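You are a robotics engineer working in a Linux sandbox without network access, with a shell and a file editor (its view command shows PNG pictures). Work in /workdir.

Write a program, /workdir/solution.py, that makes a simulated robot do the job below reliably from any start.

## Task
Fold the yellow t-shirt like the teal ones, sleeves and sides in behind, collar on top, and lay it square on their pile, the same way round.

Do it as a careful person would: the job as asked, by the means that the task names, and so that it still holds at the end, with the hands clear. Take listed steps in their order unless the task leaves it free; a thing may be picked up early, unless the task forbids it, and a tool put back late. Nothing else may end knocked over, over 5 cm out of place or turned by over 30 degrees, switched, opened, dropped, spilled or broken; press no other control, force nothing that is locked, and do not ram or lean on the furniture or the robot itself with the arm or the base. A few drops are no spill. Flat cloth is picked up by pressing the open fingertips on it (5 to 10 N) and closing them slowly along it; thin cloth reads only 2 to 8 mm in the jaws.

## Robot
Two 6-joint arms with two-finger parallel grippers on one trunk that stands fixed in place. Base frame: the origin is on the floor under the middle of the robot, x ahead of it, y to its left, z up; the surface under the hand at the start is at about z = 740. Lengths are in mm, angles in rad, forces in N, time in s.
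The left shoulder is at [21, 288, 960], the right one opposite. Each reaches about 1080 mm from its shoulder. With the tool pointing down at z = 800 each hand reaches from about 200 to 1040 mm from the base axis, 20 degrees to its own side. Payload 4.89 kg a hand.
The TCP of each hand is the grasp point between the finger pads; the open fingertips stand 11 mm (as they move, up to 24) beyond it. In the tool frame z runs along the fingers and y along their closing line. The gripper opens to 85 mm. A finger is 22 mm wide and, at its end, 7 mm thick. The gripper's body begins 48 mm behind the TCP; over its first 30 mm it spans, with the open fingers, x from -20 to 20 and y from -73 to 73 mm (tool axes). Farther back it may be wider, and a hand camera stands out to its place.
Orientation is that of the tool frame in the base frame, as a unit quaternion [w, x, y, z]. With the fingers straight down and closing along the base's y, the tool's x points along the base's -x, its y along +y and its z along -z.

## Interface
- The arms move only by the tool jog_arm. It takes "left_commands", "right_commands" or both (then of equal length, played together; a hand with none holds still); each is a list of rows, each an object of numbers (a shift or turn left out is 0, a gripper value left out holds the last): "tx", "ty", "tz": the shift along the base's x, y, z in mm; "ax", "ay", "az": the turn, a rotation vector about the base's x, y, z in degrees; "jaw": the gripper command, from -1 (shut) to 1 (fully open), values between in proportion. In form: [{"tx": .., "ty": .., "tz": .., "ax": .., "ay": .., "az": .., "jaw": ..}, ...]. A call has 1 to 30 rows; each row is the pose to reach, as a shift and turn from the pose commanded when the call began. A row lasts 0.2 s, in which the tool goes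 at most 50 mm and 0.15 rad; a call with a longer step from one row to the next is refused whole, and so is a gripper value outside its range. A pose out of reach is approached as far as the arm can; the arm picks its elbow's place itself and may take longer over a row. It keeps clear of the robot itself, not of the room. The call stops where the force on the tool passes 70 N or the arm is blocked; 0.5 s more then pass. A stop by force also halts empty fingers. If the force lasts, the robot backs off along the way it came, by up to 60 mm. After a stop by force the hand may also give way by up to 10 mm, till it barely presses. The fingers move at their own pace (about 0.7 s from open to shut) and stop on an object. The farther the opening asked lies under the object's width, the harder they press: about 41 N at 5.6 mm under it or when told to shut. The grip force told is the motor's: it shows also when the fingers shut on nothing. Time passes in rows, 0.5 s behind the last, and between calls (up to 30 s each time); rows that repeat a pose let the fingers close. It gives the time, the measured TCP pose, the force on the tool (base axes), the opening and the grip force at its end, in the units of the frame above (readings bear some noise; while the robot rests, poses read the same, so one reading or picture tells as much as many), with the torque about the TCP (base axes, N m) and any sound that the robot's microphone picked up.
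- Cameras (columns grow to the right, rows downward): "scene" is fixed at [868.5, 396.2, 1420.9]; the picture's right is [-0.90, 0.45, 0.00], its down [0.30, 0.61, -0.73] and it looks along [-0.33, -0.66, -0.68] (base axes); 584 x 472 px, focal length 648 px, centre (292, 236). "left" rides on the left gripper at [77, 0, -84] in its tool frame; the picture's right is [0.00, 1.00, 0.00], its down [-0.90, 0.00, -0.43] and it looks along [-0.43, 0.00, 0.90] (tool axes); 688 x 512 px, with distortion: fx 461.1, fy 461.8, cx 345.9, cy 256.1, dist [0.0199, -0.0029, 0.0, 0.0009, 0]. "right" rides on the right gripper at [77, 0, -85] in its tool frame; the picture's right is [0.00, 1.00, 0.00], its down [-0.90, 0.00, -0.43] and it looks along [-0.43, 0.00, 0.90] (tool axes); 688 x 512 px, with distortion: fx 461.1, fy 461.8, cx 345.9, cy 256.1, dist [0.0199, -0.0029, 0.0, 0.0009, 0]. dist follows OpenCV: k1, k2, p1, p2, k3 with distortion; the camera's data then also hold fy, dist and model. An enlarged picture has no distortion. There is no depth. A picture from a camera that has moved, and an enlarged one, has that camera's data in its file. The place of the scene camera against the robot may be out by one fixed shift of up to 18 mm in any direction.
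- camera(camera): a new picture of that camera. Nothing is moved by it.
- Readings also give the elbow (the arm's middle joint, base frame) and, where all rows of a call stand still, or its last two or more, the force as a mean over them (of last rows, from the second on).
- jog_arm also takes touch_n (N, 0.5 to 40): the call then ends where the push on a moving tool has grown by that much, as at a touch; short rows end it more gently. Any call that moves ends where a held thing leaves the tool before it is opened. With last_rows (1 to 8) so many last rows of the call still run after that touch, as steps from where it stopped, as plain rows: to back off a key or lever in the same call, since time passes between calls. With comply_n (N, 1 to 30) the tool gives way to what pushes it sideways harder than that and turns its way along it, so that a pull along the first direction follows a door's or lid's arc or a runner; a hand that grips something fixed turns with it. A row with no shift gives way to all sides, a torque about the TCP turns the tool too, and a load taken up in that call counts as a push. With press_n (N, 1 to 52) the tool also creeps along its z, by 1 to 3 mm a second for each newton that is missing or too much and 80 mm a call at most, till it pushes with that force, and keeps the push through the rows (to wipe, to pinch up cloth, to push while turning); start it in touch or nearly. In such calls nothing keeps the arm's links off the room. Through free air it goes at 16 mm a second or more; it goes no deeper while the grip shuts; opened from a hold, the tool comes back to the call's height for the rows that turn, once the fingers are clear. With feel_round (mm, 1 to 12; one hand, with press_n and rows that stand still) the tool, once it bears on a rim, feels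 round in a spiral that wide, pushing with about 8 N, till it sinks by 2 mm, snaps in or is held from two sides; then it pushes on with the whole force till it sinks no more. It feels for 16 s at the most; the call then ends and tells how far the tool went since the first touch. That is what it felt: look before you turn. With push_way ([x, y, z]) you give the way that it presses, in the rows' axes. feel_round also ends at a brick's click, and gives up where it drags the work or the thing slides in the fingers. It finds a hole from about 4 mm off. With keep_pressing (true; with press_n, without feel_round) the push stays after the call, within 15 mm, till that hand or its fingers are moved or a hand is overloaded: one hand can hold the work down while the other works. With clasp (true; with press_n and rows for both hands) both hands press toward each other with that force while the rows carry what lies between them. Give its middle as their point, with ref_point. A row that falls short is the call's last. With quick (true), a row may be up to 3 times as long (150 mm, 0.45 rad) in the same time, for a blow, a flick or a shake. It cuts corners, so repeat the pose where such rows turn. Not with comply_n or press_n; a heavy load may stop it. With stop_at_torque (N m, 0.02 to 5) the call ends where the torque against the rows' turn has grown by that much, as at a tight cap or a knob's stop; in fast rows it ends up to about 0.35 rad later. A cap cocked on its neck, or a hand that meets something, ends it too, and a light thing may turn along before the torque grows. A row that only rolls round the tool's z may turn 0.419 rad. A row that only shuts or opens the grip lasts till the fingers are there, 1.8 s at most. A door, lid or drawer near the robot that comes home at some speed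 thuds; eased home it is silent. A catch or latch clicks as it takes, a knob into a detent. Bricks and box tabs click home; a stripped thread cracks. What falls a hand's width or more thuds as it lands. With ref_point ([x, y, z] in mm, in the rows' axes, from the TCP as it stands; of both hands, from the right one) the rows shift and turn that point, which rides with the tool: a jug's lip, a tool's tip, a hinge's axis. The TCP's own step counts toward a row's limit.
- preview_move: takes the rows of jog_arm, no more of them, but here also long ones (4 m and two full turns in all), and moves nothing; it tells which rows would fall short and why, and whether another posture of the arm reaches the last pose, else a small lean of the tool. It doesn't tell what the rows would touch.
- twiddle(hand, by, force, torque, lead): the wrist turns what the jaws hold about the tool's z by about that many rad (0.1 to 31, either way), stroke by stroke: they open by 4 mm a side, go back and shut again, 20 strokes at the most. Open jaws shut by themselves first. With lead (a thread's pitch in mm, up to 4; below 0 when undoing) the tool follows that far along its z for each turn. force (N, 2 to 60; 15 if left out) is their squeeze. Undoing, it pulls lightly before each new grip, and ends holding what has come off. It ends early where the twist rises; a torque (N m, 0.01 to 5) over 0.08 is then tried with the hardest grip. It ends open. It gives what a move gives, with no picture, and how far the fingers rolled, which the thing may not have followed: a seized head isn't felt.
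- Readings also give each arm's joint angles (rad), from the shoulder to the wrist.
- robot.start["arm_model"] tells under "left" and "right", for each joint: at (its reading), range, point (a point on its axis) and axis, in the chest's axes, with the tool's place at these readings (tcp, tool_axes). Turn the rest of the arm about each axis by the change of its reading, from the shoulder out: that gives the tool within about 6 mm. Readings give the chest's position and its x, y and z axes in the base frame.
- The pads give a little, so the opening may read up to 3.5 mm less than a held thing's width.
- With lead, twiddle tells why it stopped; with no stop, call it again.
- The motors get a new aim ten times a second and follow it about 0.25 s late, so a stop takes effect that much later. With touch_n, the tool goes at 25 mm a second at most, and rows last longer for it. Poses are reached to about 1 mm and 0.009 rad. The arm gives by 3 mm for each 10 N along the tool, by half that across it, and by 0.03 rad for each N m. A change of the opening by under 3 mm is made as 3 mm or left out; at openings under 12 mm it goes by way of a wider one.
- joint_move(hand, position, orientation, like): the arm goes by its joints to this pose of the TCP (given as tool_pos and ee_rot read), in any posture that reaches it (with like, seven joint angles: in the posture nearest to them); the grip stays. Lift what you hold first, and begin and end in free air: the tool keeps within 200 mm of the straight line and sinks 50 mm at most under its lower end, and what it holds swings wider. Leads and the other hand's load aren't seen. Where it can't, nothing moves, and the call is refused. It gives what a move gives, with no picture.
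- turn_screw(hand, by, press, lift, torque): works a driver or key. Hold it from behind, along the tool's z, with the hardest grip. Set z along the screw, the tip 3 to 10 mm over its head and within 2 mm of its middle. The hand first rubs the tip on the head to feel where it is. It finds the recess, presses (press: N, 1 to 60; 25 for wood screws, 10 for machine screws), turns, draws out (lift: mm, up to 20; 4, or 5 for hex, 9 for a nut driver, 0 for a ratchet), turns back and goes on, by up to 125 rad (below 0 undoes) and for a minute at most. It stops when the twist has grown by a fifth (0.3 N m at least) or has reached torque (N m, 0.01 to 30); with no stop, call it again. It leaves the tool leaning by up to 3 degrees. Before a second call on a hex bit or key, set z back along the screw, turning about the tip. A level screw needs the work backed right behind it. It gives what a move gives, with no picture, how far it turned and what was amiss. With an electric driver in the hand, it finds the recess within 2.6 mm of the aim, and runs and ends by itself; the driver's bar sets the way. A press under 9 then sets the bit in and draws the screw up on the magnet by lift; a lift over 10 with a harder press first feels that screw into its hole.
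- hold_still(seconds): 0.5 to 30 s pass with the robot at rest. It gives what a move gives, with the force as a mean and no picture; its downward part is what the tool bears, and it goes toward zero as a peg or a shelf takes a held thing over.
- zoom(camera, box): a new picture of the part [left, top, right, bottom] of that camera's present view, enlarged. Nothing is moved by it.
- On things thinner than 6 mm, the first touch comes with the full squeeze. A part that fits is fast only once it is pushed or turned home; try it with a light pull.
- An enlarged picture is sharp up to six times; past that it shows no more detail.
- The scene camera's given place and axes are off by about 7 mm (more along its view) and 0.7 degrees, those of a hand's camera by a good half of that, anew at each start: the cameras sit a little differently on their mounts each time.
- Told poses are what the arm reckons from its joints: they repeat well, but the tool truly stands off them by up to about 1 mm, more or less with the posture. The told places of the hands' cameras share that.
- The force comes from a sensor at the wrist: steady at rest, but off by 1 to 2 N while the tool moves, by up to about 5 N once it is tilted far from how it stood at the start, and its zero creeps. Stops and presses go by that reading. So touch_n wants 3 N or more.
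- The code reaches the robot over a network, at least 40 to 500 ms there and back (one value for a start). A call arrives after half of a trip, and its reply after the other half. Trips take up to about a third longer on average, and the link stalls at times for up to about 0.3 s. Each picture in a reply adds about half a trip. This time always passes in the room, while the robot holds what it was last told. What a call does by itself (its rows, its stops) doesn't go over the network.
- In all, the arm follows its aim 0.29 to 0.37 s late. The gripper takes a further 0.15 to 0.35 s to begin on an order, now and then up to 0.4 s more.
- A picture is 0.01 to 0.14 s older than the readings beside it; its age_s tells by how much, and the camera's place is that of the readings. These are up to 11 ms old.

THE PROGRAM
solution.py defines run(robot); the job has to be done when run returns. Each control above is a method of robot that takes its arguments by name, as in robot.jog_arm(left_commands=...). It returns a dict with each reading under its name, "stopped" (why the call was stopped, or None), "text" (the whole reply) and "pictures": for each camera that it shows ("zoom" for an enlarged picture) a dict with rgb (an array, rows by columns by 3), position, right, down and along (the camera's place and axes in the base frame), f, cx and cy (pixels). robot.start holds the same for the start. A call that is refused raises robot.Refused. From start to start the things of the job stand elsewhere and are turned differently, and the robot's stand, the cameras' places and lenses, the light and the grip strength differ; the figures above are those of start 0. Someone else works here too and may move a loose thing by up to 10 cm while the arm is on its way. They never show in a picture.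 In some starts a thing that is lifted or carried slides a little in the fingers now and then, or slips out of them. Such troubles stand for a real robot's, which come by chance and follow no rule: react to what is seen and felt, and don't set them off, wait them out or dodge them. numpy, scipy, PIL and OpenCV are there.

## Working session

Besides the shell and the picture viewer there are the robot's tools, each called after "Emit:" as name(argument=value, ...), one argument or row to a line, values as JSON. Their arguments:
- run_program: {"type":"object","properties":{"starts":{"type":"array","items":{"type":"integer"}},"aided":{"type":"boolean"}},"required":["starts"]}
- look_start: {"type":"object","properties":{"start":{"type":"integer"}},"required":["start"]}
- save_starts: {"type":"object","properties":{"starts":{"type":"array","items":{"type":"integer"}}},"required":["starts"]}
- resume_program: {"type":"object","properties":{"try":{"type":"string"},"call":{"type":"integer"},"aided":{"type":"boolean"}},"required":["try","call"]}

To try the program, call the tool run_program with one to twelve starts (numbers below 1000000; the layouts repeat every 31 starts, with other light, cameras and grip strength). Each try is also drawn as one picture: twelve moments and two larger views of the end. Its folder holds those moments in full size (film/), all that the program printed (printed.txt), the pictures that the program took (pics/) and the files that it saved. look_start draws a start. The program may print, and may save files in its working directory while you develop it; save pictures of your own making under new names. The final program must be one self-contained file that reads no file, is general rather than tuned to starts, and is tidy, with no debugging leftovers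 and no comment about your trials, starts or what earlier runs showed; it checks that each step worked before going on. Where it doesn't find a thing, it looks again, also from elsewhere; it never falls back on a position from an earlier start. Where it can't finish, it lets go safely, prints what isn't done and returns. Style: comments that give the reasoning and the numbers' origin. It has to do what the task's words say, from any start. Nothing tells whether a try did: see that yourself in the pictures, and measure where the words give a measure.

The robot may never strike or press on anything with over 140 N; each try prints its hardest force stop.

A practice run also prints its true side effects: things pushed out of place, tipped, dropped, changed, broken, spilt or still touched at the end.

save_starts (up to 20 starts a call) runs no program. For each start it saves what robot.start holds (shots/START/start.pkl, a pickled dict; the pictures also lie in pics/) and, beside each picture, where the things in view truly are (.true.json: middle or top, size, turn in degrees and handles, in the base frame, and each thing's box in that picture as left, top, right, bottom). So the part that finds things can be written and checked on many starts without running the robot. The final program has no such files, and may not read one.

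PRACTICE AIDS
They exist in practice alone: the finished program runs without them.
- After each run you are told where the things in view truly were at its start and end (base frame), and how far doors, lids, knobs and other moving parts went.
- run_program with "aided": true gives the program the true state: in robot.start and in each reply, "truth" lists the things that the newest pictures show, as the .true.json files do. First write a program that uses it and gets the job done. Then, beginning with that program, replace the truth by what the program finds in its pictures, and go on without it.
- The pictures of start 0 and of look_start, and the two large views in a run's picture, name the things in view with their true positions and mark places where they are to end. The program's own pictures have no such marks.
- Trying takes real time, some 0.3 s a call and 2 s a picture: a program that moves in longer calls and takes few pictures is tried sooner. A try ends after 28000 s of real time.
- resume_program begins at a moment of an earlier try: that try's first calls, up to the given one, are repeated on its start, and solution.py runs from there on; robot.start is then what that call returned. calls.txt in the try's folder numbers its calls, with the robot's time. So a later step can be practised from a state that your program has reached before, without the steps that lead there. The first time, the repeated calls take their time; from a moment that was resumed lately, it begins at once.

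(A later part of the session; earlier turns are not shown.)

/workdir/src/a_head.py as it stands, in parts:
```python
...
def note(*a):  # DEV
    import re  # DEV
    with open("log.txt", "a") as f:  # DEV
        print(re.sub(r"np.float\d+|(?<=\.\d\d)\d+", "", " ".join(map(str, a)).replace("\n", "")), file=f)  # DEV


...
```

```bash
cd /workdir; grep -n "refusal" -B8 -A6 src/*.py; cat dev/final.sh; cat dev/build.sh
```

```text
src/b_arms.py-265-                raise Setback("a move fell short: " + (self.reading["stopped"] or "out of reach"))
src/b_arms.py-266-            rows = {hand: poses[30:] for hand, poses in rows.items()}
src/b_arms.py-267-
src/b_arms.py-268-    def passes(self, paths):
src/b_arms.py-269-        """Whether the robot finds the paths in reach. It takes long rows for that, but only 30."""
src/b_arms.py-270-        rows = self.subdivide(paths, 250)
src/b_arms.py-271-        try:
src/b_arms.py-272-            text = self.robot.preview_move(**commands(rows))["text"]
src/b_arms.py:273:        except self.robot.Refused as refusal:
src/b_arms.py:274:            note("preview refused", refusal)  # DEV
src/b_arms.py-275-            return False
src/b_arms.py-276-        if "fall short" in text: note("preview", text[:150])  # DEV
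src/b_arms.py-277-        return "fall short" not in text
src/b_arms.py-278-
src/b_arms.py-279-    def take_best(self, ways, opening=None):
src/b_arms.py-280-        """Follow the first of the ways (for both hands) that has room and that the robot finds in reach."""
# the tidy file: the sources without the development lines
cd /workdir; cat src/[a-z]_*.py | grep -v '# DEV$' | python -c "
import sys,re
s=sys.stdin.read(); s=re.sub(r'\n{4,}','\n\n\n',s); s=re.sub(r'\n+(# -{20,})',r'\n\n\n\1',s); open('solution.py','w').write(s.rstrip()+'\n')"
grep -n 'P\.\(get\|pop\)\|note(\|DEV' solution.py; python -c "import solution"; wc -l solution.py
cd /workdir; cat src/[a-z]_*.py > dev/core.py
```

```bash
cd /workdir; python - <<'E'
p='src/b_arms.py'
s=open(p).read()
s=s.replace('''        except self.robot.Refused as refusal:
            note("preview refused", refusal)  # DEV
''','''        except self.robot.Refused:
            note("preview refused")  # DEV
''')
open(p,'w').write(s)
E
sh dev/build.sh; sh dev/final.sh; cp solution.py sol_final_a.py; cat solution.py | sed -n 1,460p
```

```text
1359 solution.py
"""Fold the yellow t-shirt and lay it square on the teal pile.

1. Survey the table (its free top, the wall, the pile and the shirt) and align the hand cameras.
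2. Open the heap: hang it by two far ends, stretch it and lay it down, till the hem shows.
3. Hang it by the hem corners and lay it flat, face down, collar toward the robot.
4. Turn each side in by its cuff and hem corner, then turn the hem up to the shoulders.
5. Lift the packet by that fold and lay it on the pile, which turns it face up.
6. Measure it against the pile; if it is not neat, take it off and fold it anew.

Every step is chosen from a new picture, so one that failed is repeated or leads back to an
earlier one. Lengths are in mm and angles in degrees, in the base frame.
"""
import collections
import contextlib
import itertools

import cv2
import numpy as np
from scipy import ndimage
from scipy.spatial.transform import Rotation

HANDS = ("left", "right")
UP = np.array([0.0, 0.0, 1.0])
TABLE = 740.0       # the table top, as given; pinches feel for it by force
TIP = 24.0          # the shut fingertips stand this far beyond the TCP
TRAVEL = 900.0      # fingertip height that clears a heap (110 mm)
LOW_TRAVEL = 815.0  # and one that still clears the pile

# The shirt, measured lying flat.
LENGTH, WIDTH = 425.0, 312.0
INSET = 18.0  # a pinch this far in from an edge has cloth under both fingers
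HEM_SPAN, HEM_DROP = WIDTH - 2 * INSET, LENGTH - INSET  # between hem pinches, and hanging below them
CUFF_SPAN, CUFF_DROP = 445.0, 295.0                     # the same for pinches at the cuffs
FOLD_INSET, PACKET_DROP = 13.0, 216.0                   # the same for the folded shirt, pinched at its fold

# The pile: two folded shirts of 21 mm each. From above, its outline is that of the upper one's
# rounded sides, halfway up that shirt.
PILE_LENGTH, PILE_WIDTH = 229.0, 189.0
PILE_TOP, PILE_EDGE = TABLE + 42, TABLE + 30


class Setback(Exception):
    """A step did not come off; the shirt has to be looked at anew."""


def unit(angle):
    return np.array([np.cos(np.radians(angle)), np.sin(np.radians(angle))])


def bearing(vector):
    return float(np.degrees(np.arctan2(vector[1], vector[0])))


def wrap(angle):
    return (angle + 180.0) % 360.0 - 180.0


def norm(vector):
    return np.linalg.norm(vector, axis=-1)


def left_of(vector):
    return np.array([-vector[1], vector[0]])


def at(point, z):
    return np.array([point[0], point[1], z], float)


# ---------------------------------------------------------------- arm model
# A pose is [x, y, z, yaw, lean x, lean y]: the place of the shut fingertips, the turn about
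# the vertical (the jaws close across that bearing, the camera trails it) and the lean of the
# fingers from straight down, as an angle along the way they point.

LIFT = np.array([0, 0, 1.0, 0, 0, 0])
DOWN = Rotation.from_quat([0, 1, 0, 0])
# Base axes and link lengths as robot.start["arm_model"] gives them. Both wrists stand 134 mm
# inward of their arm's plane, and the last joint turns by 175 degrees either way.
BASE = {"left": np.array([60.0, 420.0, 960.0]), "right": np.array([60.0, -420.0, 960.0])}
INWARD = {"left": -1.0, "right": 1.0}
UPPER_ARM, FOREARM, WRIST_OFFSET, WRIST_LINK, WRIST_TO_TCP = 425.0, 392.0, 134.0, 100.0, 242.0
MOST_ROLL = 170.0
PARK = {"left": np.array([490.0, 600, 1030, 20, 0, 0]), "right": np.array([490.0, -600, 1030, -20, 0, 0])}


def rotation(pose):
    pose = np.asarray(pose, float)
    zero = np.zeros(pose.shape[:-1])
    lean = Rotation.from_rotvec(np.stack([pose[..., 5], -pose[..., 4], zero], -1), degrees=True)
    return lean * Rotation.from_rotvec(np.stack([zero, zero, pose[..., 3]], -1), degrees=True) * DOWN


def tcp(pose):
    return pose[..., :3] - TIP * rotation(pose).apply(UP)


def arm_bearing(hand, point):
    return bearing(np.asarray(point)[:2] - BASE[hand][:2])


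def middle_yaw(hand, point):
    """The yaw at which the last joint stands in the middle of its range: the bearing of the arm's plane."""
    radius = max(norm(point[:2] - BASE[hand][:2]), WRIST_OFFSET)
    return arm_bearing(hand, point) - INWARD[hand] * np.degrees(np.arcsin(WRIST_OFFSET / radius))


def near_yaw(hand, point, yaw):
    """The same yaw, counted from that middle."""
    middle = middle_yaw(hand, point)
    return middle + wrap(yaw - middle)


def arm_shape(hand, poses):
    """Balls that cover the arm in each pose, their radii, and the room (mm) that the pose
    leaves to the arm's limits, the robot's body and the table."""
    x, y, z = rotation(poses).as_matrix().transpose(2, 0, 1)
    base, tip = BASE[hand], poses[:, :3]
    wrist = tip - (TIP + WRIST_TO_TCP) * z
    out = wrist - base
    radius = np.maximum(norm(out[:, :2]), WRIST_OFFSET + 1)
    swing = np.arctan2(out[:, 1], out[:, 0]) - INWARD[hand] * np.arcsin(WRIST_OFFSET / radius)
    ahead = np.stack([np.cos(swing), np.sin(swing), 0 * swing], 1)
    across = np.cross(UP, ahead)
    side = INWARD[hand] * across
    link = np.cross(z, across)
    link /= norm(link)[:, None] + 1e-9
    knuckle = wrist - WRIST_LINK * link
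    forward, rise = ((knuckle - base) * ahead).sum(1), knuckle[:, 2] - base[2]
    span = np.hypot(forward, rise)
    lift = np.arctan2(rise, forward) + np.arccos(
        np.clip((UPPER_ARM ** 2 + span ** 2 - FOREARM ** 2) / (2 * UPPER_ARM * span), -1, 1))
    upward = np.cos(lift)[:, None] * ahead + np.sin(lift)[:, None] * UP
    column, shoulder, elbow = np.tile(base, (len(poses), 1)), base + 144 * side, base + UPPER_ARM * upward
    # (from, to, radius, balls); the radii are a little over what preview_move lets pass.
    parts = [(column - 160 * UP, column + 20 * UP, 72, 4), (shoulder, shoulder + 53 * upward, 78, 2),
             (shoulder + 106 * upward, elbow + 144 * side, 58, 7), (elbow + 177 * side, elbow - 25 * side, 80, 4),
             (elbow, knuckle - 127 * side, 46, 9), (knuckle - 132 * side, knuckle - 27 * side, 64, 4),
             (knuckle - 30 * link, wrist, 43, 5), (wrist - 58 * z, tip - 100 * z, 43, 7),
             (tip - 84 * z - 35 * y, tip - 84 * z + 35 * y, 25, 3),
             (tip - 120 * z - 30 * x, tip - 120 * z + 85 * x, 22, 5), (tip - 50 * z, tip - 15 * z, 18, 2)]
    balls = np.concatenate([np.linspace(a, b, n, axis=1) for a, b, _, n in parts], 1)
    radii = np.concatenate([np.full(n, float(r)) for _, _, r, n in parts])
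    root, moving, hand_end = slice(0, 13), slice(13, -2), slice(30, None)
    own = (norm(balls[:, root, None] - balls[:, None, hand_end]) - radii[root, None] - radii[hand_end]).min((1, 2))
    # The beam that carries the arms ends at x = 160 and z = 798.
    beam = (norm(np.maximum(balls[:, hand_end, ::2] - [160, 798], 0)) - radii[hand_end]).min(1)
    table = (balls[:, moving, 2] - radii[moving]).min(1) - TABLE
    roll = poses[:, 3] - np.degrees(swing)
    roll += wrap(np.degrees(np.arctan2(-(link * y).sum(1), -(link * x).sum(1))) - roll)
    room = np.min([UPPER_ARM + FOREARM - span - 8, span - 190, radius - 190, own - 10, beam - 13, table - 10,
                   3 * (MOST_ROLL - np.abs(roll))], 0)
    return balls, radii, room


ANY_LEAN = np.array([[0, 0]] + [size * unit(way) for size in (14, 28, 42, 56) for way in range(0, 360, 45)])


def stop(hand, point, z, yaw, flat, liked):
    """The poses to choose from at one point of a path, each with how its lean and yaw differ from the liked
    ones. With flat, both fingertips have to meet the cloth together, so the hand may lean only about the
    line that the jaws close along. Else the yaw yields to the last joint's range; cloth bears a twist."""
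    twist = 0.0
    if flat:
        leans = liked + np.outer([0, 8, -8, 16, -16, 24, -24, 32, -32, 40, -40], unit(yaw))
    else:
        leans = np.vstack([np.outer([1, 0.75, 0.5], liked), ANY_LEAN])
        turned = yaw - middle_yaw(hand, point)
        twist = np.clip(turned, 12 - MOST_ROLL, MOST_ROLL - 12) - turned
    return np.c_[np.tile([point[0], point[1], z, yaw + twist], (len(leans), 1)), leans, leans - liked,
                 np.full(len(leans), twist)]


def fixed(pose):
    return np.r_[pose, 0, 0, 0][None]


Plan = collections.namedtuple("Plan", "cost room paths")
LEAST_ROOM = -12.0  # the arm model is about that much on the safe side


def cheapest(options):
    return min(options, key=lambda option: option[0])


class Space:
    """The room that the arms have to their limits, to each other, to the pile and to the wall."""

    def __init__(self):
        self.pile = self.table = None
        self.wanted = 15.0  # room worth leaning the hand for; it grows if the robot ever falls short

    def arm(self, hand, poses):
        balls, radii, room = arm_shape(hand, poses)
        # The robot does not keep clear of the wall or the pile by itself, so each mm counts threefold there.
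        for wall in self.table.walls if self.table else []:
            room = np.minimum(room, -3 * (wall.local(balls[..., :2])[..., 0] + radii + 4).max(1))
        if self.pile:
            beyond = np.dstack([self.pile.beyond(balls[..., :2]) - 12, balls[..., 2] - PILE_TOP])
            room = np.minimum(room, 3 * (norm(np.maximum(beyond, 0)) - radii).min(1))
        return balls, radii, room

    def pair(self, left_poses, right_poses):
        """Room for every pairing of a left and a right pose."""
        (a, radii, room_a), (b, _, room_b) = self.arm("left", left_poses), self.arm("right", right_poses)
        a, b = a.reshape(-1, 3).astype(np.float32), b.reshape(-1, 3).astype(np.float32)
        apart = np.sqrt(np.maximum((a * a).sum(1)[:, None] + (b * b).sum(1) - 2 * a @ b.T, 0))
        apart = apart.reshape(len(left_poses), len(radii), len(right_poses), len(radii))
        gap = ((apart - radii.astype(np.float32)).min(3) - radii[:, None]).min(1)
        return np.minimum(gap, np.minimum(room_a[:, None], room_b))

    def along(self, paths):
        """The least room on the straight pieces of two paths of equal length."""
        (a, radii, room_a), (b, _, room_b) = (self.arm(hand, np.concatenate(
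            np.linspace(paths[hand][:-1] or paths[hand], paths[hand][1:] or paths[hand], 7))) for hand in HANDS)
        return float(min((norm(a[:, :, None] - b[:, None]) - radii[:, None] - radii).min(), room_a.min(), room_b.min()))

    def postures(self, left_stops, right_stops):
        """Pick one pose at each stop for both hands, as near the liked lean and as steady as room allows
        (dynamic programming)."""
        total, back = None, []
        for k, (left, right) in enumerate(zip(left_stops, right_stops)):
            room = self.pair(left, right)
            cost = (norm(left[:, 6:])[:, None] + norm(right[:, 6:])) * 0.4
            cost += 1.5 * np.maximum(self.wanted - room, 0) + 20 * np.maximum(-room, 0)
            if k:
                change = [norm(now[:, None, 6:] - before[k - 1][:, 6:])
                          for now, before in ((left, left_stops), (right, right_stops))]
                change = [size * (0.1 + size / 80) for size in change]
                by_left = change[0][:, :, None] + total
                by_right = by_left.min(1)[:, None, :] + change[1]
                back.append((by_left.argmin(1), by_right.argmin(2)))
                cost += by_right.min(2)
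            total = cost
        picks = [np.unravel_index(total.argmin(), total.shape)]
        for from_left, from_right in back[::-1]:
            i, j = picks[0]
            picks.insert(0, (from_left[i, from_right[i, j]], from_right[i, j]))
        paths = {"left": [s[i, :6] for s, (i, _) in zip(left_stops, picks)],
                 "right": [s[j, :6] for s, (_, j) in zip(right_stops, picks)]}
        room = self.along(paths)
        return Plan(float(total.min()) + 10 * max(-room, 0), room, paths)


# ---------------------------------------------------------------- motion

def jog_row(shift=(0, 0, 0), turn=(0, 0, 0), opening=None):
    row = dict(zip(("tx", "ty", "tz", "ax", "ay", "az"), map(float, np.r_[shift, turn])))
    if opening is not None:
        row["jaw"] = float(np.clip(opening / 42.5 - 1, -1, 1))
    return row


def commands(poses, opening=None):
    """The arguments of a call that takes each hand from the first of its poses through the others."""
    arguments = {}
    for hand, (first, *others) in poses.items():
        rows, turn = [], np.zeros(3)
        for pose in others:
            # Past half a turn, a rotation is given the long way round, so that the rows run on without a jump.
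            short = (rotation(pose) * rotation(first).inv()).as_rotvec(degrees=True)
            long = short * (1 - 360 / norm(short)) if norm(short) > 1 else short
            turn = short if norm(short - turn) < norm(long - turn) else long
            rows.append(jog_row(tcp(pose) - tcp(first), turn, opening))
        arguments[hand + "_commands"] = rows
    return arguments


class Arms:
    def __init__(self, robot, space):
        self.robot, self.space, self.reading = robot, space, robot.start

    def measured(self, hand):
        w, x, y, z = self.reading[hand + "_ee_rot"]
        return np.array(self.reading[hand + "_tool_pos"], float), Rotation.from_quat([x, y, z, w])

    def pose(self, hand):
        place, turn = self.measured(hand)
        fingers = turn.apply(UP)
        lean = np.degrees(np.arccos(np.clip(-fingers[2], -1, 1))) * unit(bearing(fingers))
        upright = rotation([0, 0, 0, 0, *lean]) * DOWN.inv()
        yaw = bearing((upright.inv() * turn).apply([-1, 0, 0]))
        # The first and the last joint tell which of the yaws that look alike the wrist stands at.
        # The two arms' axes are mirrored.
        joints = np.degrees(self.reading[hand + "_joint angles"])
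        wound = INWARD[hand] * (joints[0] - joints[-1])
        return np.r_[place + TIP * fingers, wound + wrap(yaw - wound), lean]

    def poses(self):
        return {hand: self.pose(hand) for hand in HANDS}

    def width(self, hand):
        return self.reading[hand + "_width"]

    def holds(self, hand):
        """Pinched cloth reads 2 to 8 mm, empty jaws 0."""
        return 0.6 < self.width(hand) < 15

    def jog(self, **arguments):
        self.reading = self.robot.jog_arm(**arguments)

    def subdivide(self, paths, step):
        """Poses from the present ones through the paths, step mm apart at the most (one step, or one for each
        piece). A row may go 50 mm and turn 8.6 degrees, so a degree counts 6 mm."""
        rows = {hand: [self.pose(hand)] for hand in paths}
        for poses, length in zip(zip(*paths.values()), np.resize(step, max(map(len, paths.values())))):
            count = 1
            for hand, pose in zip(paths, poses):
                last = rows[hand][-1]
                turn = np.hypot(pose[3] - last[3], norm(pose[4:] - last[4:]))
                count = max(count, np.ceil(max(norm(tcp(pose) - tcp(last)), 6.3 * turn) / length))
            for hand, pose in zip(paths, poses):
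                rows[hand] += list(np.linspace(rows[hand][-1], pose, int(count) + 1)[1:])
        return rows

    def follow(self, paths, step=46.0, opening=None, **options):
        """Move the hands together through their poses."""
        rows = self.subdivide(paths, step)
        if np.max(step) > 50:
            options["quick"] = True
        while max(map(len, rows.values())) > 1:
            sent = {hand: np.array(poses[:31]) for hand, poses in rows.items()}
            held = [hand for hand in paths if self.holds(hand)]
            self.jog(**commands(sent, opening), **options)
            off = np.max([norm(poses[:, :3] - self.pose(hand)[:3]) for hand, poses in sent.items()], 0)
            if self.reading["stopped"] and "touch_n" in options:
                return
            if self.reading["stopped"] and not all(map(self.holds, held)):
                # The cloth left a hand. The path ends over free table, so it is still the way to put it down.
                return self.follow({hand: poses[min(off.argmin() + 1, len(poses) - 1):] for hand, poses in rows.items()})
            if self.reading["stopped"] or off[-1] > 15:
                self.space.wanted = min(self.space.wanted + 10, 45)
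                raise Setback("a move fell short: " + (self.reading["stopped"] or "out of reach"))
            rows = {hand: poses[30:] for hand, poses in rows.items()}

    def passes(self, paths):
        """Whether the robot finds the paths in reach. It takes long rows for that, but only 30."""
        rows = self.subdivide(paths, 250)
        try:
            text = self.robot.preview_move(**commands(rows))["text"]
        except self.robot.Refused:
            return False
        return "fall short" not in text

    def take_best(self, ways, opening=None):
        """Follow the first of the ways (for both hands) that has room and that the robot finds in reach."""
        now = self.poses()
        rooms = [self.space.along({hand: [now[hand]] + way[hand] for hand in HANDS}) for way in ways]
        order = sorted(range(len(ways)), key=lambda k: -min(rooms[k], 9) // 3)
        passing = (k for k in order if rooms[k] > min(max(rooms), 0) - 25 and self.passes(ways[k]))
        pick = next(passing, order[0])
        self.follow(ways[pick], opening=opening)

    def set_jaws(self, openings):
        self.jog(**{hand + "_commands": [jog_row(opening=opening)] for hand, opening in openings.items()})

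    def withdraw(self, hands):
        """Draw the fingers back out of the cloth: along their length where there is room, else more steeply."""
        ways = []
        for height, share in itertools.product((60, 25), (1, 0.5, 0, -0.5)):
            goal = self.poses()
            for hand in hands:
                goal[hand][:3] += at(-45 * share * rotation(goal[hand]).apply(UP), height)
            ways.append({hand: [goal[hand]] for hand in HANDS})
        self.take_best(ways)

    def travel(self, goals, opening):
        """Bring the empty hands to poses, over the things on the table; a hand without one is parked.
        Where they are in each other's way, they go one by one, by way of their parking places,
        or rise and sink slantwise from their own sides."""
        now, goal = self.poses(), {**PARK, **goals}
        ways = [[]] if all(norm(now[hand][:2] - goal[hand][:2]) < 40 for hand in HANDS) else []
        for slant, height in itertools.product((0, 0.2), (TRAVEL, LOW_TRAVEL)):
            start, end = ({hand: np.r_[pose[:2] + slant * (PARK[hand] - pose)[:2], max(pose[2], height), pose[3:]]
                           for hand, pose in poses.items()} for poses in (now, goal))
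            ways.append([start, end])
            for hand, other in (HANDS, HANDS[::-1]):
                ways.append([start, {hand: end[hand], other: start[other]}, end])
                ways.append([start, {hand: start[hand], other: PARK[other]}, {hand: end[hand], other: PARK[other]}, end])
            ways.append([start, PARK, end])
        self.take_best([{hand: [poses[hand] for poses in way + [goal]] for hand in HANDS} for way in ways], opening)


# ---------------------------------------------------------------- pictures

def to_pixels(picture, points):
    ray = np.asarray(points, float) - picture["position"]
    depth = np.maximum(ray @ picture["along"], 1.0)
    x, y = (np.clip(ray @ picture[axis] / depth, -2, 2) for axis in ("right", "down"))
    k1, k2, p1, p2, k3 = picture.get("dist", np.zeros(5))
    r = x * x + y * y
    gain = 1 + r * (k1 + r * (k2 + r * k3))
    x, y = x * gain + 2 * p1 * x * y + p2 * (r + 2 * x * x), y * gain + p1 * (r + 2 * y * y) + 2 * p2 * x * y
    return np.stack([picture["cx"] + picture["f"] * x, picture["cy"] + picture.get("fy", picture["f"]) * y], -1)


def to_plane(picture, pixels, z):
    matrix = np.array([[picture["f"], 0, picture["cx"]], [0, picture.get("fy", picture["f"]), picture["cy"]],
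                       [0, 0, 1]])
    flat = cv2.undistortPoints(np.asarray(pixels, float).reshape(-1, 1, 2), matrix,
                               np.asarray(picture.get("dist", np.zeros(5)), float))[:, 0]
    ray = np.outer(flat[:, 0], picture["right"]) + np.outer(flat[:, 1], picture["down"]) + picture["along"]
    return (picture["position"] + ray * ((z - picture["position"][2]) / np.minimum(ray[:, 2:], -0.05)))[:, :2]


class View:
    """One picture, sorted by colour. Ratios of the channels do not change with shade, and
    taking them against the wood of the same picture takes out the camera's colour cast."""

    def __init__(self, picture):
        self.picture = picture
        rgb = cv2.GaussianBlur(picture["rgb"].astype(np.float32), (0, 0), 1.0)
        self.grey = picture["rgb"].astype(np.float32).mean(2)
        red, green, blue = np.log(rgb + 4).transpose(2, 0, 1)
        cool, pale = green - red, blue - green
        # As (cool, pale): wood (-0.27, -0.47), yellow (-0.24, -1.05), teal (0.7, -0.08),
        # the print's blue (0.4, 0.25), floor and robot about (-0.09, -0.11).
        # A cast shifts all colours by up to 0.2, so the wood is sought that widely first.
        # Where overexposure cuts off red, the colour can only be taken as warm.
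        glaring = rgb[..., 0] > 250
        for reach in (0.3, 0.15):
            cool[glaring] = -0.27
            warm = (np.abs(cool + 0.27) < reach) & (np.abs(pale + 0.47) < 0.2)
            if warm.mean() > 0.05:
                cool, pale = cool - np.median(cool[warm]) - 0.27, pale - np.median(pale[warm]) - 0.47
        # Brightness is counted in that of the wood's green, about 125.
        bright = rgb.max(2) / np.median(rgb[..., 1][pale < -0.25])
        self.glare = glaring[pale < -0.25].mean()
        self.yellow = (bright > 0.2) & (2 * cool - pale > 0.2) & (pale < -0.62) & (cool < 0.1)
        self.wood = (bright > 0.32) & (np.abs(2 * cool - pale + 0.07) < 0.14) & (pale < -0.3)
        self.wood |= glaring & (pale < -0.15) & ~self.yellow
        self.teal = (cool > 0.25) & (pale < 0.4 * cool - 0.15)
        self.blue = (bright > 0.2) & (cool > 0.15) & (pale > 0.4 * cool - 0.1)
        # Hidden from view: beyond the frame, and behind the dark fingers that reach in from below.
        dark = (bright < 0.88) & (pale > -0.3) & (cool < 0.1)
        dark[:len(dark) // 2] = False
        labels, _ = ndimage.label(dark)
        self.hidden = np.isin(labels, labels[-1][labels[-1] > 0])
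        self.hidden[[0, -1]] = self.hidden[:, [0, -1]] = True

    def sample(self, image, points, z, outside=0.0):
        """The image's values where the given points, at height z, show."""
        points = np.asarray(points, float)
        pixels = to_pixels(self.picture, np.concatenate([points, np.full(points.shape[:-1] + (1,), z)], -1))
        return ndimage.map_coordinates(image.astype(np.float32), np.moveaxis(pixels[..., ::-1], -1, 0), order=1,
                                       cval=outside)

    def patch(self, mask, z):
        """The largest patch of a mask as an Outline at height z, or None."""
        mask = cv2.morphologyEx(mask.astype(np.uint8), cv2.MORPH_OPEN, np.ones((3, 3), np.uint8))
        mask = cv2.morphologyEx(mask, cv2.MORPH_CLOSE, np.ones((5, 5), np.uint8))
        contours, _ = cv2.findContours(mask, cv2.RETR_EXTERNAL, cv2.CHAIN_APPROX_NONE)
        pixels = max(contours, key=cv2.contourArea, default=None)
        if pixels is None or cv2.contourArea(pixels) < 1200:
            return None
        pixels = pixels[:, 0]
        cut = ndimage.binary_dilation(self.hidden, iterations=5)[pixels[:, 1], pixels[:, 0]].sum() > 3
        return Outline(to_plane(self.picture, pixels, z), self, whole=not cut)

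    def cloth(self, colour):
        """A shirt's colour together with its print, which may reach the outline."""
```

```bash
cd /workdir; sed -n 460,900p solution.py
```

```text
        """A shirt's colour together with its print, which may reach the outline."""
        labels, _ = ndimage.label(ndimage.binary_dilation(self.blue, iterations=3))
        mask = colour.copy()
        for label, box in enumerate(ndimage.find_objects(labels), 1):
            spot = labels[box] == label
            rim = ndimage.binary_dilation(spot, iterations=3) & ~spot
            if rim.any() and colour[box][rim].mean() > 0.3:
                mask[box] |= spot
        return mask

    def shirt(self, z=TABLE + 5):
        return self.patch(self.cloth(self.yellow), z)

    def pile(self):
        return self.patch(self.cloth(self.teal), PILE_EDGE)


class Outline:
    """A closed outline, anticlockwise, with a point every 2 mm."""
    SPACING = 2.0

    def __init__(self, points, view, whole):
        if cv2.contourArea(points.astype(np.float32), oriented=True) < 0:
            points = points[::-1]
        points = ndimage.gaussian_filter1d(points, 1.0, axis=0, mode="wrap")
        ring = np.vstack([points, points[:1]])
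        run = np.r_[0, np.cumsum(norm(np.diff(ring, axis=0)))]
        even = np.arange(0, run[-1], self.SPACING)
        self.points = np.c_[np.interp(even, run, ring[:, 0]), np.interp(even, run, ring[:, 1])]
        self.view, self.whole = view, whole
        moments = cv2.moments(self.points.astype(np.float32))
        self.area = moments["m00"]
        self.centre = np.array([moments["m10"], moments["m01"]]) / self.area

    def depth(self, point):
        """How far a point lies inside."""
        return cv2.pointPolygonTest(self.points.astype(np.float32), (float(point[0]), float(point[1])), True)

    def grip_near(self, point, radius=34.0):
        """The middle of the cloth that lies within radius of a point on the outline."""
        offsets = np.mgrid[-radius:radius:3, -radius:radius:3].reshape(2, -1).T
        return np.mean([point + step for step in offsets[norm(offsets) < radius] if self.depth(point + step) > 0], 0)

    def onward(self, index, length):
        return self.points[(index + int(round(length / self.SPACING))) % len(self.points)]

    def corners(self, arm=26, least=50):
        """Indices where the outline turns left by least degrees or more, judged over arm mm."""
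        index = np.arange(len(self.points))
        before, after = self.points - self.onward(index, -arm), self.onward(index, arm) - self.points
        turn = np.degrees(np.arctan2(before[:, 0] * after[:, 1] - before[:, 1] * after[:, 0], (before * after).sum(1)))
        peak = ndimage.maximum_filter1d(turn, int(arm / self.SPACING) * 2 + 1, mode="wrap")
        return index[(turn == peak) & (turn > least)]


class Frame:
    """Axes on a shirt: along from the middle of its hem toward its collar, across to the left of that."""

    def __init__(self, origin, heading):
        self.origin, self.heading = np.asarray(origin, float), float(heading)
        self.axes = np.array([unit(heading), unit(heading + 90)])

    def point(self, along, across):
        return self.origin + np.stack(np.broadcast_arrays(along, across), -1) @ self.axes

    def local(self, points):
        return (points - self.origin) @ self.axes.T

    def edge(self, outline, side, along, reach=4.0):
        """How far the outline reaches out to one side (1 or -1) at each distance along; nan off its ends."""
        local = self.local(outline.points)
        near = np.abs(local[:, 0] - np.reshape(along, (-1, 1))) < reach
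        return np.where(near.any(1), np.where(near, side * local[:, 1], -np.inf).max(1), np.nan)

    def ends(self, outline, across=0.0, reach=70.0):
        """Where the outline begins and ends along a lane that reaches to both sides of across."""
        local = self.local(outline.points)
        along = local[np.abs(local[:, 1] - across) < reach, 0]
        return (along.min(), along.max()) if len(along) else (np.nan, np.nan)

    def widths(self, outline, along):
        return self.edge(outline, 1, along) + self.edge(outline, -1, along)

    def centred(self, outline, along):
        """This frame, moved onto the line midway between the outline's sides."""
        slope, offset = np.polyfit(along, (self.edge(outline, 1, along) - self.edge(outline, -1, along)) / 2, 1)
        return Frame(self.point(0, offset), self.heading + np.degrees(np.arctan(slope)))


def find_hem(shirt, laid=None):
    """The frame and the two corners of the hem, if it lies open: a nearly straight edge as long as
    the shirt is wide, with a seam along it and the body going off squarely from both of its ends.
    If the shirt was just laid down by its hem, at the point laid, that counts in place of the seam."""
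    found, count = [], len(shirt.points)
    for i, j in itertools.permutations(shirt.corners(arm=30, least=35), 2):
        a, b = shirt.points[i], shirt.points[j]
        edge = shirt.points[(i + np.arange((j - i) % count)) % count]
        width = norm(b - a)
        if not WIDTH - 65 < width < WIDTH + 25 or len(edge) * shirt.SPACING > 1.25 * width:
            continue
        frame = Frame((a + b) / 2, bearing(b - a) + 90)
        bow = np.abs(frame.local(edge)[:, 0]).max()
        sides = np.array([frame.edge(shirt, side, [60, 110, 160]) for side in (1, -1)])
        if np.isnan(sides).any():
            continue
        # The seam is a line about 14 mm in, 10 to 20 % darker than the cloth, that keeps its distance from the edge.
        inward = edge[8:-8, None] + np.arange(6, 41, 2)[:, None] * frame.axes[0]
        shade = np.log(shirt.view.sample(shirt.view.grey, inward, TABLE + 4, 1) + 1)
        seam = -np.median(shade - np.median(shade, 1, keepdims=True), 0)[:9].min()
        flaw = bow + np.abs(sides.sum(0) - WIDTH).mean() / 2 + abs(width - WIDTH) / 3 + np.abs(np.diff(sides, axis=0)).mean() / 6
        known = laid is not None and norm(frame.origin - laid) < 60
        found.append((flaw - 600 * (0.07 if known else np.clip(seam - 0.05, 0, 0.07)), frame, a, b))
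    return cheapest(found)[1:] if found and cheapest(found)[0] < 33 else None


def print_area(shirt, frame, along, z):
    """How much of the print (about 3000 square mm of blue on the chest) shows between two distances along."""
    grid = np.meshgrid(np.arange(*along, 4), np.arange(-80, 80, 4))
    return 16 * shirt.view.sample(shirt.view.blue, frame.point(*grid), z).sum()


def face_up(shirt, hem):
    return print_area(shirt, hem, (170, 310), TABLE + 4) > 1200


def sleeve_tip(shirt, frame, side):
    """The point that lies farthest out to one side, above the armpits."""
    local = frame.local(shirt.points)
    return shirt.points[np.where(local[:, 0] > 220, side * local[:, 1], -np.inf).argmax()]


def body_frame(shirt, hem, tolerance):
    """The frame midway between the side seams and through the collar, if the shirt lies flat: full width from
    the hem to the armpits, full length (but for a hem that is turned up), the collar at the top, both shoulders out."""
    along = np.arange(30, 191, 10)
    widths = hem.widths(shirt, along)
    if not (np.all(np.abs(widths - WIDTH) < 20 + tolerance) and widths.mean() > WIDTH - tolerance
            and np.ptp(hem.ends(shirt)) > LENGTH - 25 - tolerance):
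        return None
    # The collar is 130 mm wide and stands 20 mm over the shoulders. Where the top is wider or off
    # to one side, the body is twisted.
    neck = hem.ends(shirt)[1] - 14
    frame = hem.centred(shirt, np.r_[along, neck])
    if hem.widths(shirt, neck)[0] > 190 or abs(frame.heading - hem.centred(shirt, along).heading) > 3:
        return None
    sleeves = [side * frame.local(sleeve_tip(shirt, frame, side))[1] for side in (1, -1)]
    return frame if min(sleeves) > WIDTH / 2 + 20 - tolerance else None


def find_collar(shirt, frame, z):
    """Where across the frame the collar shows on a folded shirt, or None. Its front seam is a dark
    arc, 120 mm wide, whose lowest point lies 60 to 80 mm below the shirt's end."""
    end, angles = frame.ends(shirt, reach=150)[1], np.radians(np.arange(-65, 66, 5))
    along, across = np.mgrid[end - 30:end + 15:2, -50:51:2][..., None]
    seam, cloth = (np.log(1 + shirt.view.sample(shirt.view.grey, frame.point(
        along - radius * np.cos(angles), across + radius * np.sin(angles)), z)) for radius in (61, 67))
    darkness = np.minimum(cloth - seam, 0.2).mean(-1)
    return across.flat[darkness.argmax()] if darkness.max() > 0.09 else None


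class Pile:
    """The top teal shirt: its size, and a frame from the middle of its folded end toward its collar."""

    def __init__(self, outline):
        centre, size, turn = cv2.minAreaRect(outline.points.astype(np.float32))
        heading = turn + 90 * (size[1] > size[0])
        self.length, self.width, self.centre = max(size), min(size), np.array(centre)
        along, across = np.meshgrid(np.arange(-100, 101, 5), np.arange(-70, 71, 5))
        blue = outline.view.sample(outline.view.blue, Frame(centre, heading).point(along, across), PILE_EDGE)
        # The print is on the half away from the collar.
        heading += 180 * ((blue * along).sum() > 0)
        self.frame = Frame(self.centre - self.length / 2 * unit(heading), wrap(heading))

    def beyond(self, points):
        """How far points lie beyond the pile's ends and beyond its sides."""
        return np.abs(self.frame.local(points) - [self.length / 2, 0]) - [self.length / 2, self.width / 2]

    def covers(self, point, margin):
        return norm(np.maximum(self.beyond(point), 0)) < margin

    def faults(self, shirt, spare):
        """What keeps a shirt that lies on the pile from being neat. The task allows 25 mm in size and
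        at the edges and 15 mm sticking out; the share spare of that is left for the camera's error."""
        limit, overhang = 25 * (1 - spare), 15 * (1 - spare / 2)
        near, far = self.frame.ends(shirt, reach=150)
        sides = np.array([self.frame.edge(shirt, side, np.linspace(near + 20, far - 45, 12)) for side in (1, -1)])
        usual, most = np.median(sides, 1), sides.max(1)
        # The rounded sides of the teal shirts reach about 5 mm beyond the outline that they show.
        length, width = self.length + 10, self.width + 10
        sizes = np.r_[far - near - length, usual.sum() - width, most.sum() - width]
        offsets = np.r_[near + 5, far + 5 - length, usual - width / 2, most - width / 2]
        teal = shirt.view.patch(shirt.view.teal, PILE_EDGE - 10)
        uncovered = teal is not None and min(map(shirt.depth, teal.points)) < -35
        collar = find_collar(shirt, self.frame, PILE_TOP + 20)
        found = {
            "its size differs from the pile's": np.abs(sizes).max() > limit,
            "its edges are off the pile's": np.abs(offsets).max() > limit or uncovered,
            "something sticks out": np.abs(sides - usual[:, None]).max() > overhang,
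            "its collar is not in the middle": collar is None or abs(collar - (usual[0] - usual[1]) / 2) > limit,
            "its front is not on top, the way round of the pile": print_area(shirt, self.frame, (0, 110), PILE_TOP + 20) < 1800,
        }
        return [fault for fault, present in found.items() if present]


class TableMap:
    """Where the table top is bare (or bears only the shirt), on a 10 mm grid."""
    X, Y = np.arange(100.0, 1300, 10), np.arange(-1100.0, 1100, 10)

    def __init__(self, views):
        grid = np.stack(np.meshgrid(self.X, self.Y, indexing="ij"), -1)
        # Seen from beside the table, its legs pass for top as well; so the views vote.
        seen = [view.sample(~ndimage.binary_dilation(view.hidden, iterations=8), grid, TABLE) > 0.5 for view in views]
        bare = [view.sample(view.wood | view.cloth(view.yellow), grid, TABLE) > 0.5 for view in views]
        free = np.sum(np.logical_and(seen, bare), 0) > 0.7 * np.sum(seen, 0)
        free = ndimage.binary_closing(free, np.ones((3, 3)), iterations=2)
        labels, _ = ndimage.label(ndimage.binary_opening(free, iterations=2))
        self.free = labels == 1 + np.argmax(np.bincount(labels.ravel(), minlength=2)[1:])
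        self.margins = 10 * (ndimage.distance_transform_edt(self.free) - ndimage.distance_transform_edt(~self.free))
        # A wall stands at the table's far edge. So each long edge that faces away from the robot counts as one.
        rim = cv2.approxPolyDP(cv2.convexHull(grid[self.free].astype(np.float32)), 15, True)[:, 0]
        edges = [(Frame(a, bearing(b - a) - 90), norm(b - a)) for a, b in zip(rim, np.roll(rim, -1, 0))]
        self.walls = [frame for frame, length in edges if length > 300 and abs(wrap(frame.heading)) < 60]

    def margin(self, points):
        """How far points lie inside the free top."""
        cells = (np.asarray(points) - [self.X[0], self.Y[0]]) / 10
        return ndimage.map_coordinates(self.margins, np.moveaxis(cells, -1, 0), order=1, cval=-200.0) - 5

    def outdated(self, view):
        """Whether the pile shows where the table was bare: someone has moved it."""
        clear = np.stack(np.meshgrid(self.X, self.Y, indexing="ij"), -1)[self.margins > 25]
        return view.sample(view.teal, clear, PILE_EDGE).sum() > 15


# ---------------------------------------------------------------- paths with cloth
# A track is one hand's way: a point, a height, a turn and a liked lean for each stop.
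# A two-handed carry is a list of stations [x, y, z, line, span, trail]: the middle between the
# fingertips, the bearing from the right hand to the left (90 is side by side), their distance,
# and how far the fingers should lean toward the left of that line.

SIDE = {"left": 1.0, "right": -1.0}
UPRIGHT = np.zeros(2)


def station(middle, z, line, span, trail=0.0):
    return np.r_[middle[:2], z, 90.0 + wrap(line - 90.0), span, trail]


def between(left, right, z=TABLE):
    return station((left + right) / 2, z, bearing(left - right), norm((left - right)[:2]))


def hand_point(place, hand):
    return place[:2] + SIDE[hand] * place[4] / 2 * unit(place[3])


def hem_station(frame, turn=-90, span=HEM_SPAN):
    """The pinches on a hem. With the usual turn, the right hand has the corner left of the heading."""
    return station(frame.point(INSET, 0), TABLE, frame.heading + turn, span)


def square_to(line, slack=0):
    """Yaws at which the jaws close at right angles to a line, and up to slack degrees off that, each
    with a cost: cloth that was pinched askew is laid down twisted."""
    thirds = range(-3, 4) if slack else [0]
    return [(line + slack * k / 3 + turn, 10 * k * k) for k in thirds for turn in (0, 180)]


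def arc(start, end, way, height, count):
    """The track that turns a point of the cloth over like a page and lets go at a height. It is lower than
    a half circle, so that it does not drag the rest. Coming down, the fingers lean back along the cloth
    (the bearing way), so that the pinched bit is laid down and not left standing."""
    radius = norm(end - start) / 2
    return [(start + (1 - np.cos(t)) / 2 * (end - start), TABLE + 0.82 * radius * np.sin(t) + height * t / np.pi,
             0, 42 * max(-np.cos(t), 0) ** 0.5 * unit(way)) for t in np.linspace(0, np.pi, count)]


def side_move(frame, side, along, across, half):
    """The start and end of a point that is mirrored in a fold at half from the shirt's middle."""
    return frame.point(along, side * across), frame.point(along, side * (2 * half - across))


def lay_from(raised, drop, end, way, lean=0.0):
    """Stations that bring cloth, hanging drop mm long, into line while it is clear of the pile, and
    lay it down at 45 degrees along the bearing way, to finish at the station end."""
    hang = station(end[:2] - (drop + 60) * unit(way), raised[2], *end[3:5])
    trail = -lean * unit(way) @ unit(end[3] + 90)
    slope = [(drop * k, drop * k * 0.88 + 3 * (1 - k), trail * max(0, 0.7 - k)) for k in (1, 0.8, 0.6, 0.4, 0.2)]
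    return list(np.linspace(raised, hang, 2 + int(abs(hang[3] - raised[3]) / 30))) + [
        station(end[:2] - back * unit(way), TABLE + height, *end[3:5], tilt)
        for back, height, tilt in [(drop + 50, drop + 20, 0)] + slope + [(25, 26, trail), (0, 14, trail)]]


def hang_and_lay(pinch, drop, end, way, lean=0.0):
    """Stations that lift cloth till it hangs, spread it (from the third station to the fourth) and lay it down."""
    rise = pinch + [0, 0, 0.45 * drop, 0, 0, 0]
    raised = station(0.7 * pinch[:2] + 0.3 * (end[:2] - (drop + 60) * unit(way)), TABLE + drop + 70,
                     0.75 * pinch[3] + 0.25 * end[3], pinch[4])
    return [pinch, rise, raised] + lay_from(np.r_[raised[:4], end[4], 0], drop, end, way, lean)


def strain(hand, points):
    """A quick guess at how awkward points on the table are: a hand stands upright from
    400 to 860 mm from its arm's base."""
    distance = norm(points - BASE[hand][:2])
    return np.maximum(distance - 860, 0) ** 2 / 200 + np.maximum(400 - distance, 0) ** 2 / 200


class Sites:
    """Candidate places for the shirt on the table: the middle of its hem and the bearing of its collar."""

    def __init__(self, table, headings):
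        x, y, heading = np.meshgrid(np.arange(300, 1001, 20), np.arange(-700, 601, 20), headings)
        self.table, self.hem, self.heading = table, np.c_[x.ravel(), y.ravel()].astype(float), heading.ravel()

    def point(self, along, across):
        up = unit(self.heading)
        return self.hem + (along * up + across * left_of(up)).T

    def crowding(self, outline, wanted):
        """Cost of an outline (one half of it, as along and across) coming nearer than wanted to anything."""
        rim = np.concatenate([np.linspace(a, b, 4) for a, b in zip(outline, outline[1:])])
        margin = np.min([self.table.margin(self.point(s, sign * v)) for s, v in rim for sign in (1, 0, -1)], 0)
        return np.maximum(wanted - margin, 0) ** 2 / 20 + 25 * np.maximum(-margin, 0)

    def best(self, cost, count, apart):
        """The cheapest places that differ from each other (a degree counts 3 mm), each as its cost and its frame."""
        picks = []
        for _ in range(count):
            k = cost.argmin()
            picks.append((cost[k], Frame(self.hem[k], self.heading[k])))
            cost = np.where(norm(self.hem - self.hem[k]) + 3 * np.abs(self.heading - self.heading[k]) > apart, cost, np.inf)
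        return picks


class Planner:
    """Plans for the hands with cloth, and the places on the table to carry them out."""

    def __init__(self, space):
        self.space, self.table = space, space.table
        self.benches = self.choose_benches()

    def yaw_options(self, hand, track, yaws):
        """The cost and the stops of a track that begins with a pinch, for the two best of its yaws."""
        options = []
        for yaw, askew in yaws:
            yaw = near_yaw(hand, track[0][0], yaw)
            stops = [stop(hand, point, z, yaw + turn, k == 0, liked) for k, (point, z, turn, liked) in enumerate(track)]
            poses = np.concatenate(stops)
            costs = 0.4 * norm(poses[:, 6:]) + 5 * np.maximum(15 - self.space.arm(hand, poses)[2], 0)
            costs = np.minimum.reduceat(costs, np.cumsum([0] + [len(s) for s in stops[:-1]]))
            options.append((askew + costs[0] + costs.sum(), askew, stops))
        options.sort(key=lambda option: option[0])
        # The runner-up has the camera on the other side, which may be what leaves room for the other hand.
        other = next(o for o in options if abs(wrap(o[2][0][0, 3] - options[0][2][0][0, 3])) > 90)
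        return [options[0][1:], other[1:]]

    def tracks(self, tracks, yaws=None, begin=None):
        """Postures for hands that start with a pinch at one of the yaws, or in the poses begin.
        A hand without a track is parked."""
        options = {hand: [(0, [fixed(PARK[hand])] * max(map(len, tracks.values())))] for hand in HANDS}
        for hand, track in tracks.items():
            # Cloth that is to come down at the pile is let go above it.
            track = track[:1] + [(point, max(z, PILE_TOP + 20) if self.space.pile.covers(point, 35) else z, *rest)
                                 for point, z, *rest in track[1:]]
            if begin is None:
                options[hand] = self.yaw_options(hand, track, yaws)
            else:
                options[hand] = [(0, [fixed(begin[hand])] + [stop(hand, point, z, begin[hand][3] + turn, False, liked)
                                                             for point, z, turn, liked in track[1:]])]
        plans = []
        for (left_cost, left), (right_cost, right) in itertools.product(*options.values()):
            cost, room, paths = self.space.postures(left, right)
            plans.append(Plan(cost + left_cost + right_cost, room, {hand: paths[hand] for hand in tracks}))
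        return cheapest(plans)

    def carry(self, stations, yaws=None, begin=None):
        """The hands turn with their line, so that the cloth is not wrung."""
        return self.tracks({hand: [(hand_point(s, hand), s[2], s[3] - stations[0][3], s[5] * unit(s[3] + 90))
                                   for s in stations] for hand in HANDS}, yaws, begin)

    def fold(self, moves, way, height, slack, count=9):
        """Turn one point over, or two together; each move is a start and an end."""
        plans = []
        for hands in itertools.permutations(HANDS, len(moves)):
            tracks = {hand: arc(start, end, way, height, count) for hand, (start, end) in zip(hands, moves)}
            if len(moves) == 1 or abs(wrap(bearing(tracks["left"][0][0] - tracks["right"][0][0]) - 90)) < 130:
                plans.append(self.tracks(tracks, square_to(way + 90, slack)))
        return cheapest(plans)

    def stacking(self, frame, width, slide):
        """Lift the packet by its fold, which lies at the origin of frame, and lay it on the pile, collar end
        first. The hands leave in the direction of its collar and arrive from that of the pile's, so it turns over.
        They pinch 22 mm in from its sides, where all its layers are, after sliding toward the collar."""
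        pile, span, drop = self.space.pile, width - 2 * 22, PACKET_DROP - 0.7 * slide

        def over_pile(back, height, trail=0.0):
            # Let go 9 mm short, the fold comes to rest on the pile's end.
            middle = pile.frame.point(FOLD_INSET + slide + 9 + back, 0)
            return station(middle, PILE_TOP + height, pile.frame.heading + 90, span, -trail)

        def over_packet(along, height, trail=0.0):
            return station(frame.point(FOLD_INSET + along, 0), TABLE + height, frame.heading - 90, span, trail)

        # Leaning toward the collar, the lower finger gets under the rounded fold and takes all its layers.
        tilt, trail = 26, 30
        lift = [over_packet(0, 17, tilt), over_packet(slide + 0.15 * drop, 0.45 * drop, tilt / 2),
                over_packet(slide + 0.25 * drop, drop + 10)]
        carry = np.linspace(lift[-1], over_pile(drop + 22, drop + 15), 4)[1:]
        carry[:2, 2] = PILE_TOP + drop + 25
        # A short halt lets the packet stop swinging before its end touches down.
        lay = [carry[-1], carry[-1], over_pile(drop - 10, drop - 28), over_pile(0.6 * drop, 0.62 * drop, trail / 2),
               over_pile(0.25 * drop, 0.3 * drop + 12, trail), over_pile(0, 22, trail)]
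        return self.carry([*lift, *carry, *lay], square_to(lift[0][3]))

    def fetch(self, point, z):
        """With one hand, lift the shirt clear by a point and trail it out slantwise across the bench."""
        plans, bench = [], self.benches[0][1]
        for hand in HANDS:
            start, end = bench.point(360, SIDE[hand] * 170), bench.point(20, -SIDE[hand] * 120)
            track = [(point, z), (point, z + 220), ((point + start) / 2, TABLE + 540), (start, TABLE + 500),
                     ((start + end) / 2, TABLE + 230), (end, TABLE + 18)]
            plans.append(self.tracks({hand: [(*place, 0, UPRIGHT) for place in track]}, square_to(arm_bearing(hand, point), 75)))
        return cheapest(plans)

    def folding_effort(self, frame):
        """What it costs the arms to fold a shirt that lies in this frame and to bring it to the pile."""
        plans = [self.fold([side_move(frame, side, 24, 140, 88), side_move(frame, side, 315, 215, 93)],
                           frame.heading + 90 * side, 20, 60, 5) for side in (1, -1)]
        plans.append(self.fold([(frame.point(INSET, v), frame.point(LENGTH - 40, v)) for v in (65, -65)],
                               frame.heading + 180, 26, 30, 5))
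        plans.append(self.stacking(Frame(frame.point(LENGTH - 220, 0), frame.heading), 175, 0))
        return sum(plan.cost for plan in plans)

    def choose_benches(self):
        """A few good places to lay the shirt for folding, each as its cost and its frame. It is to lie face down
        with the collar toward the robot: turning it over then brings the collar to the far side, as on the pile."""
        sites = Sites(self.table, np.arange(90, 271, 10))
        cost = sites.crowding([(0, 0), (0, 160), (250, 165), (LENGTH - 30, 170), (LENGTH + 10, 70), (LENGTH + 10, 0)], 45)
        cost += sites.crowding([(260, 215), (330, 240), (385, 175)], 30)
        for hand in HANDS:
```

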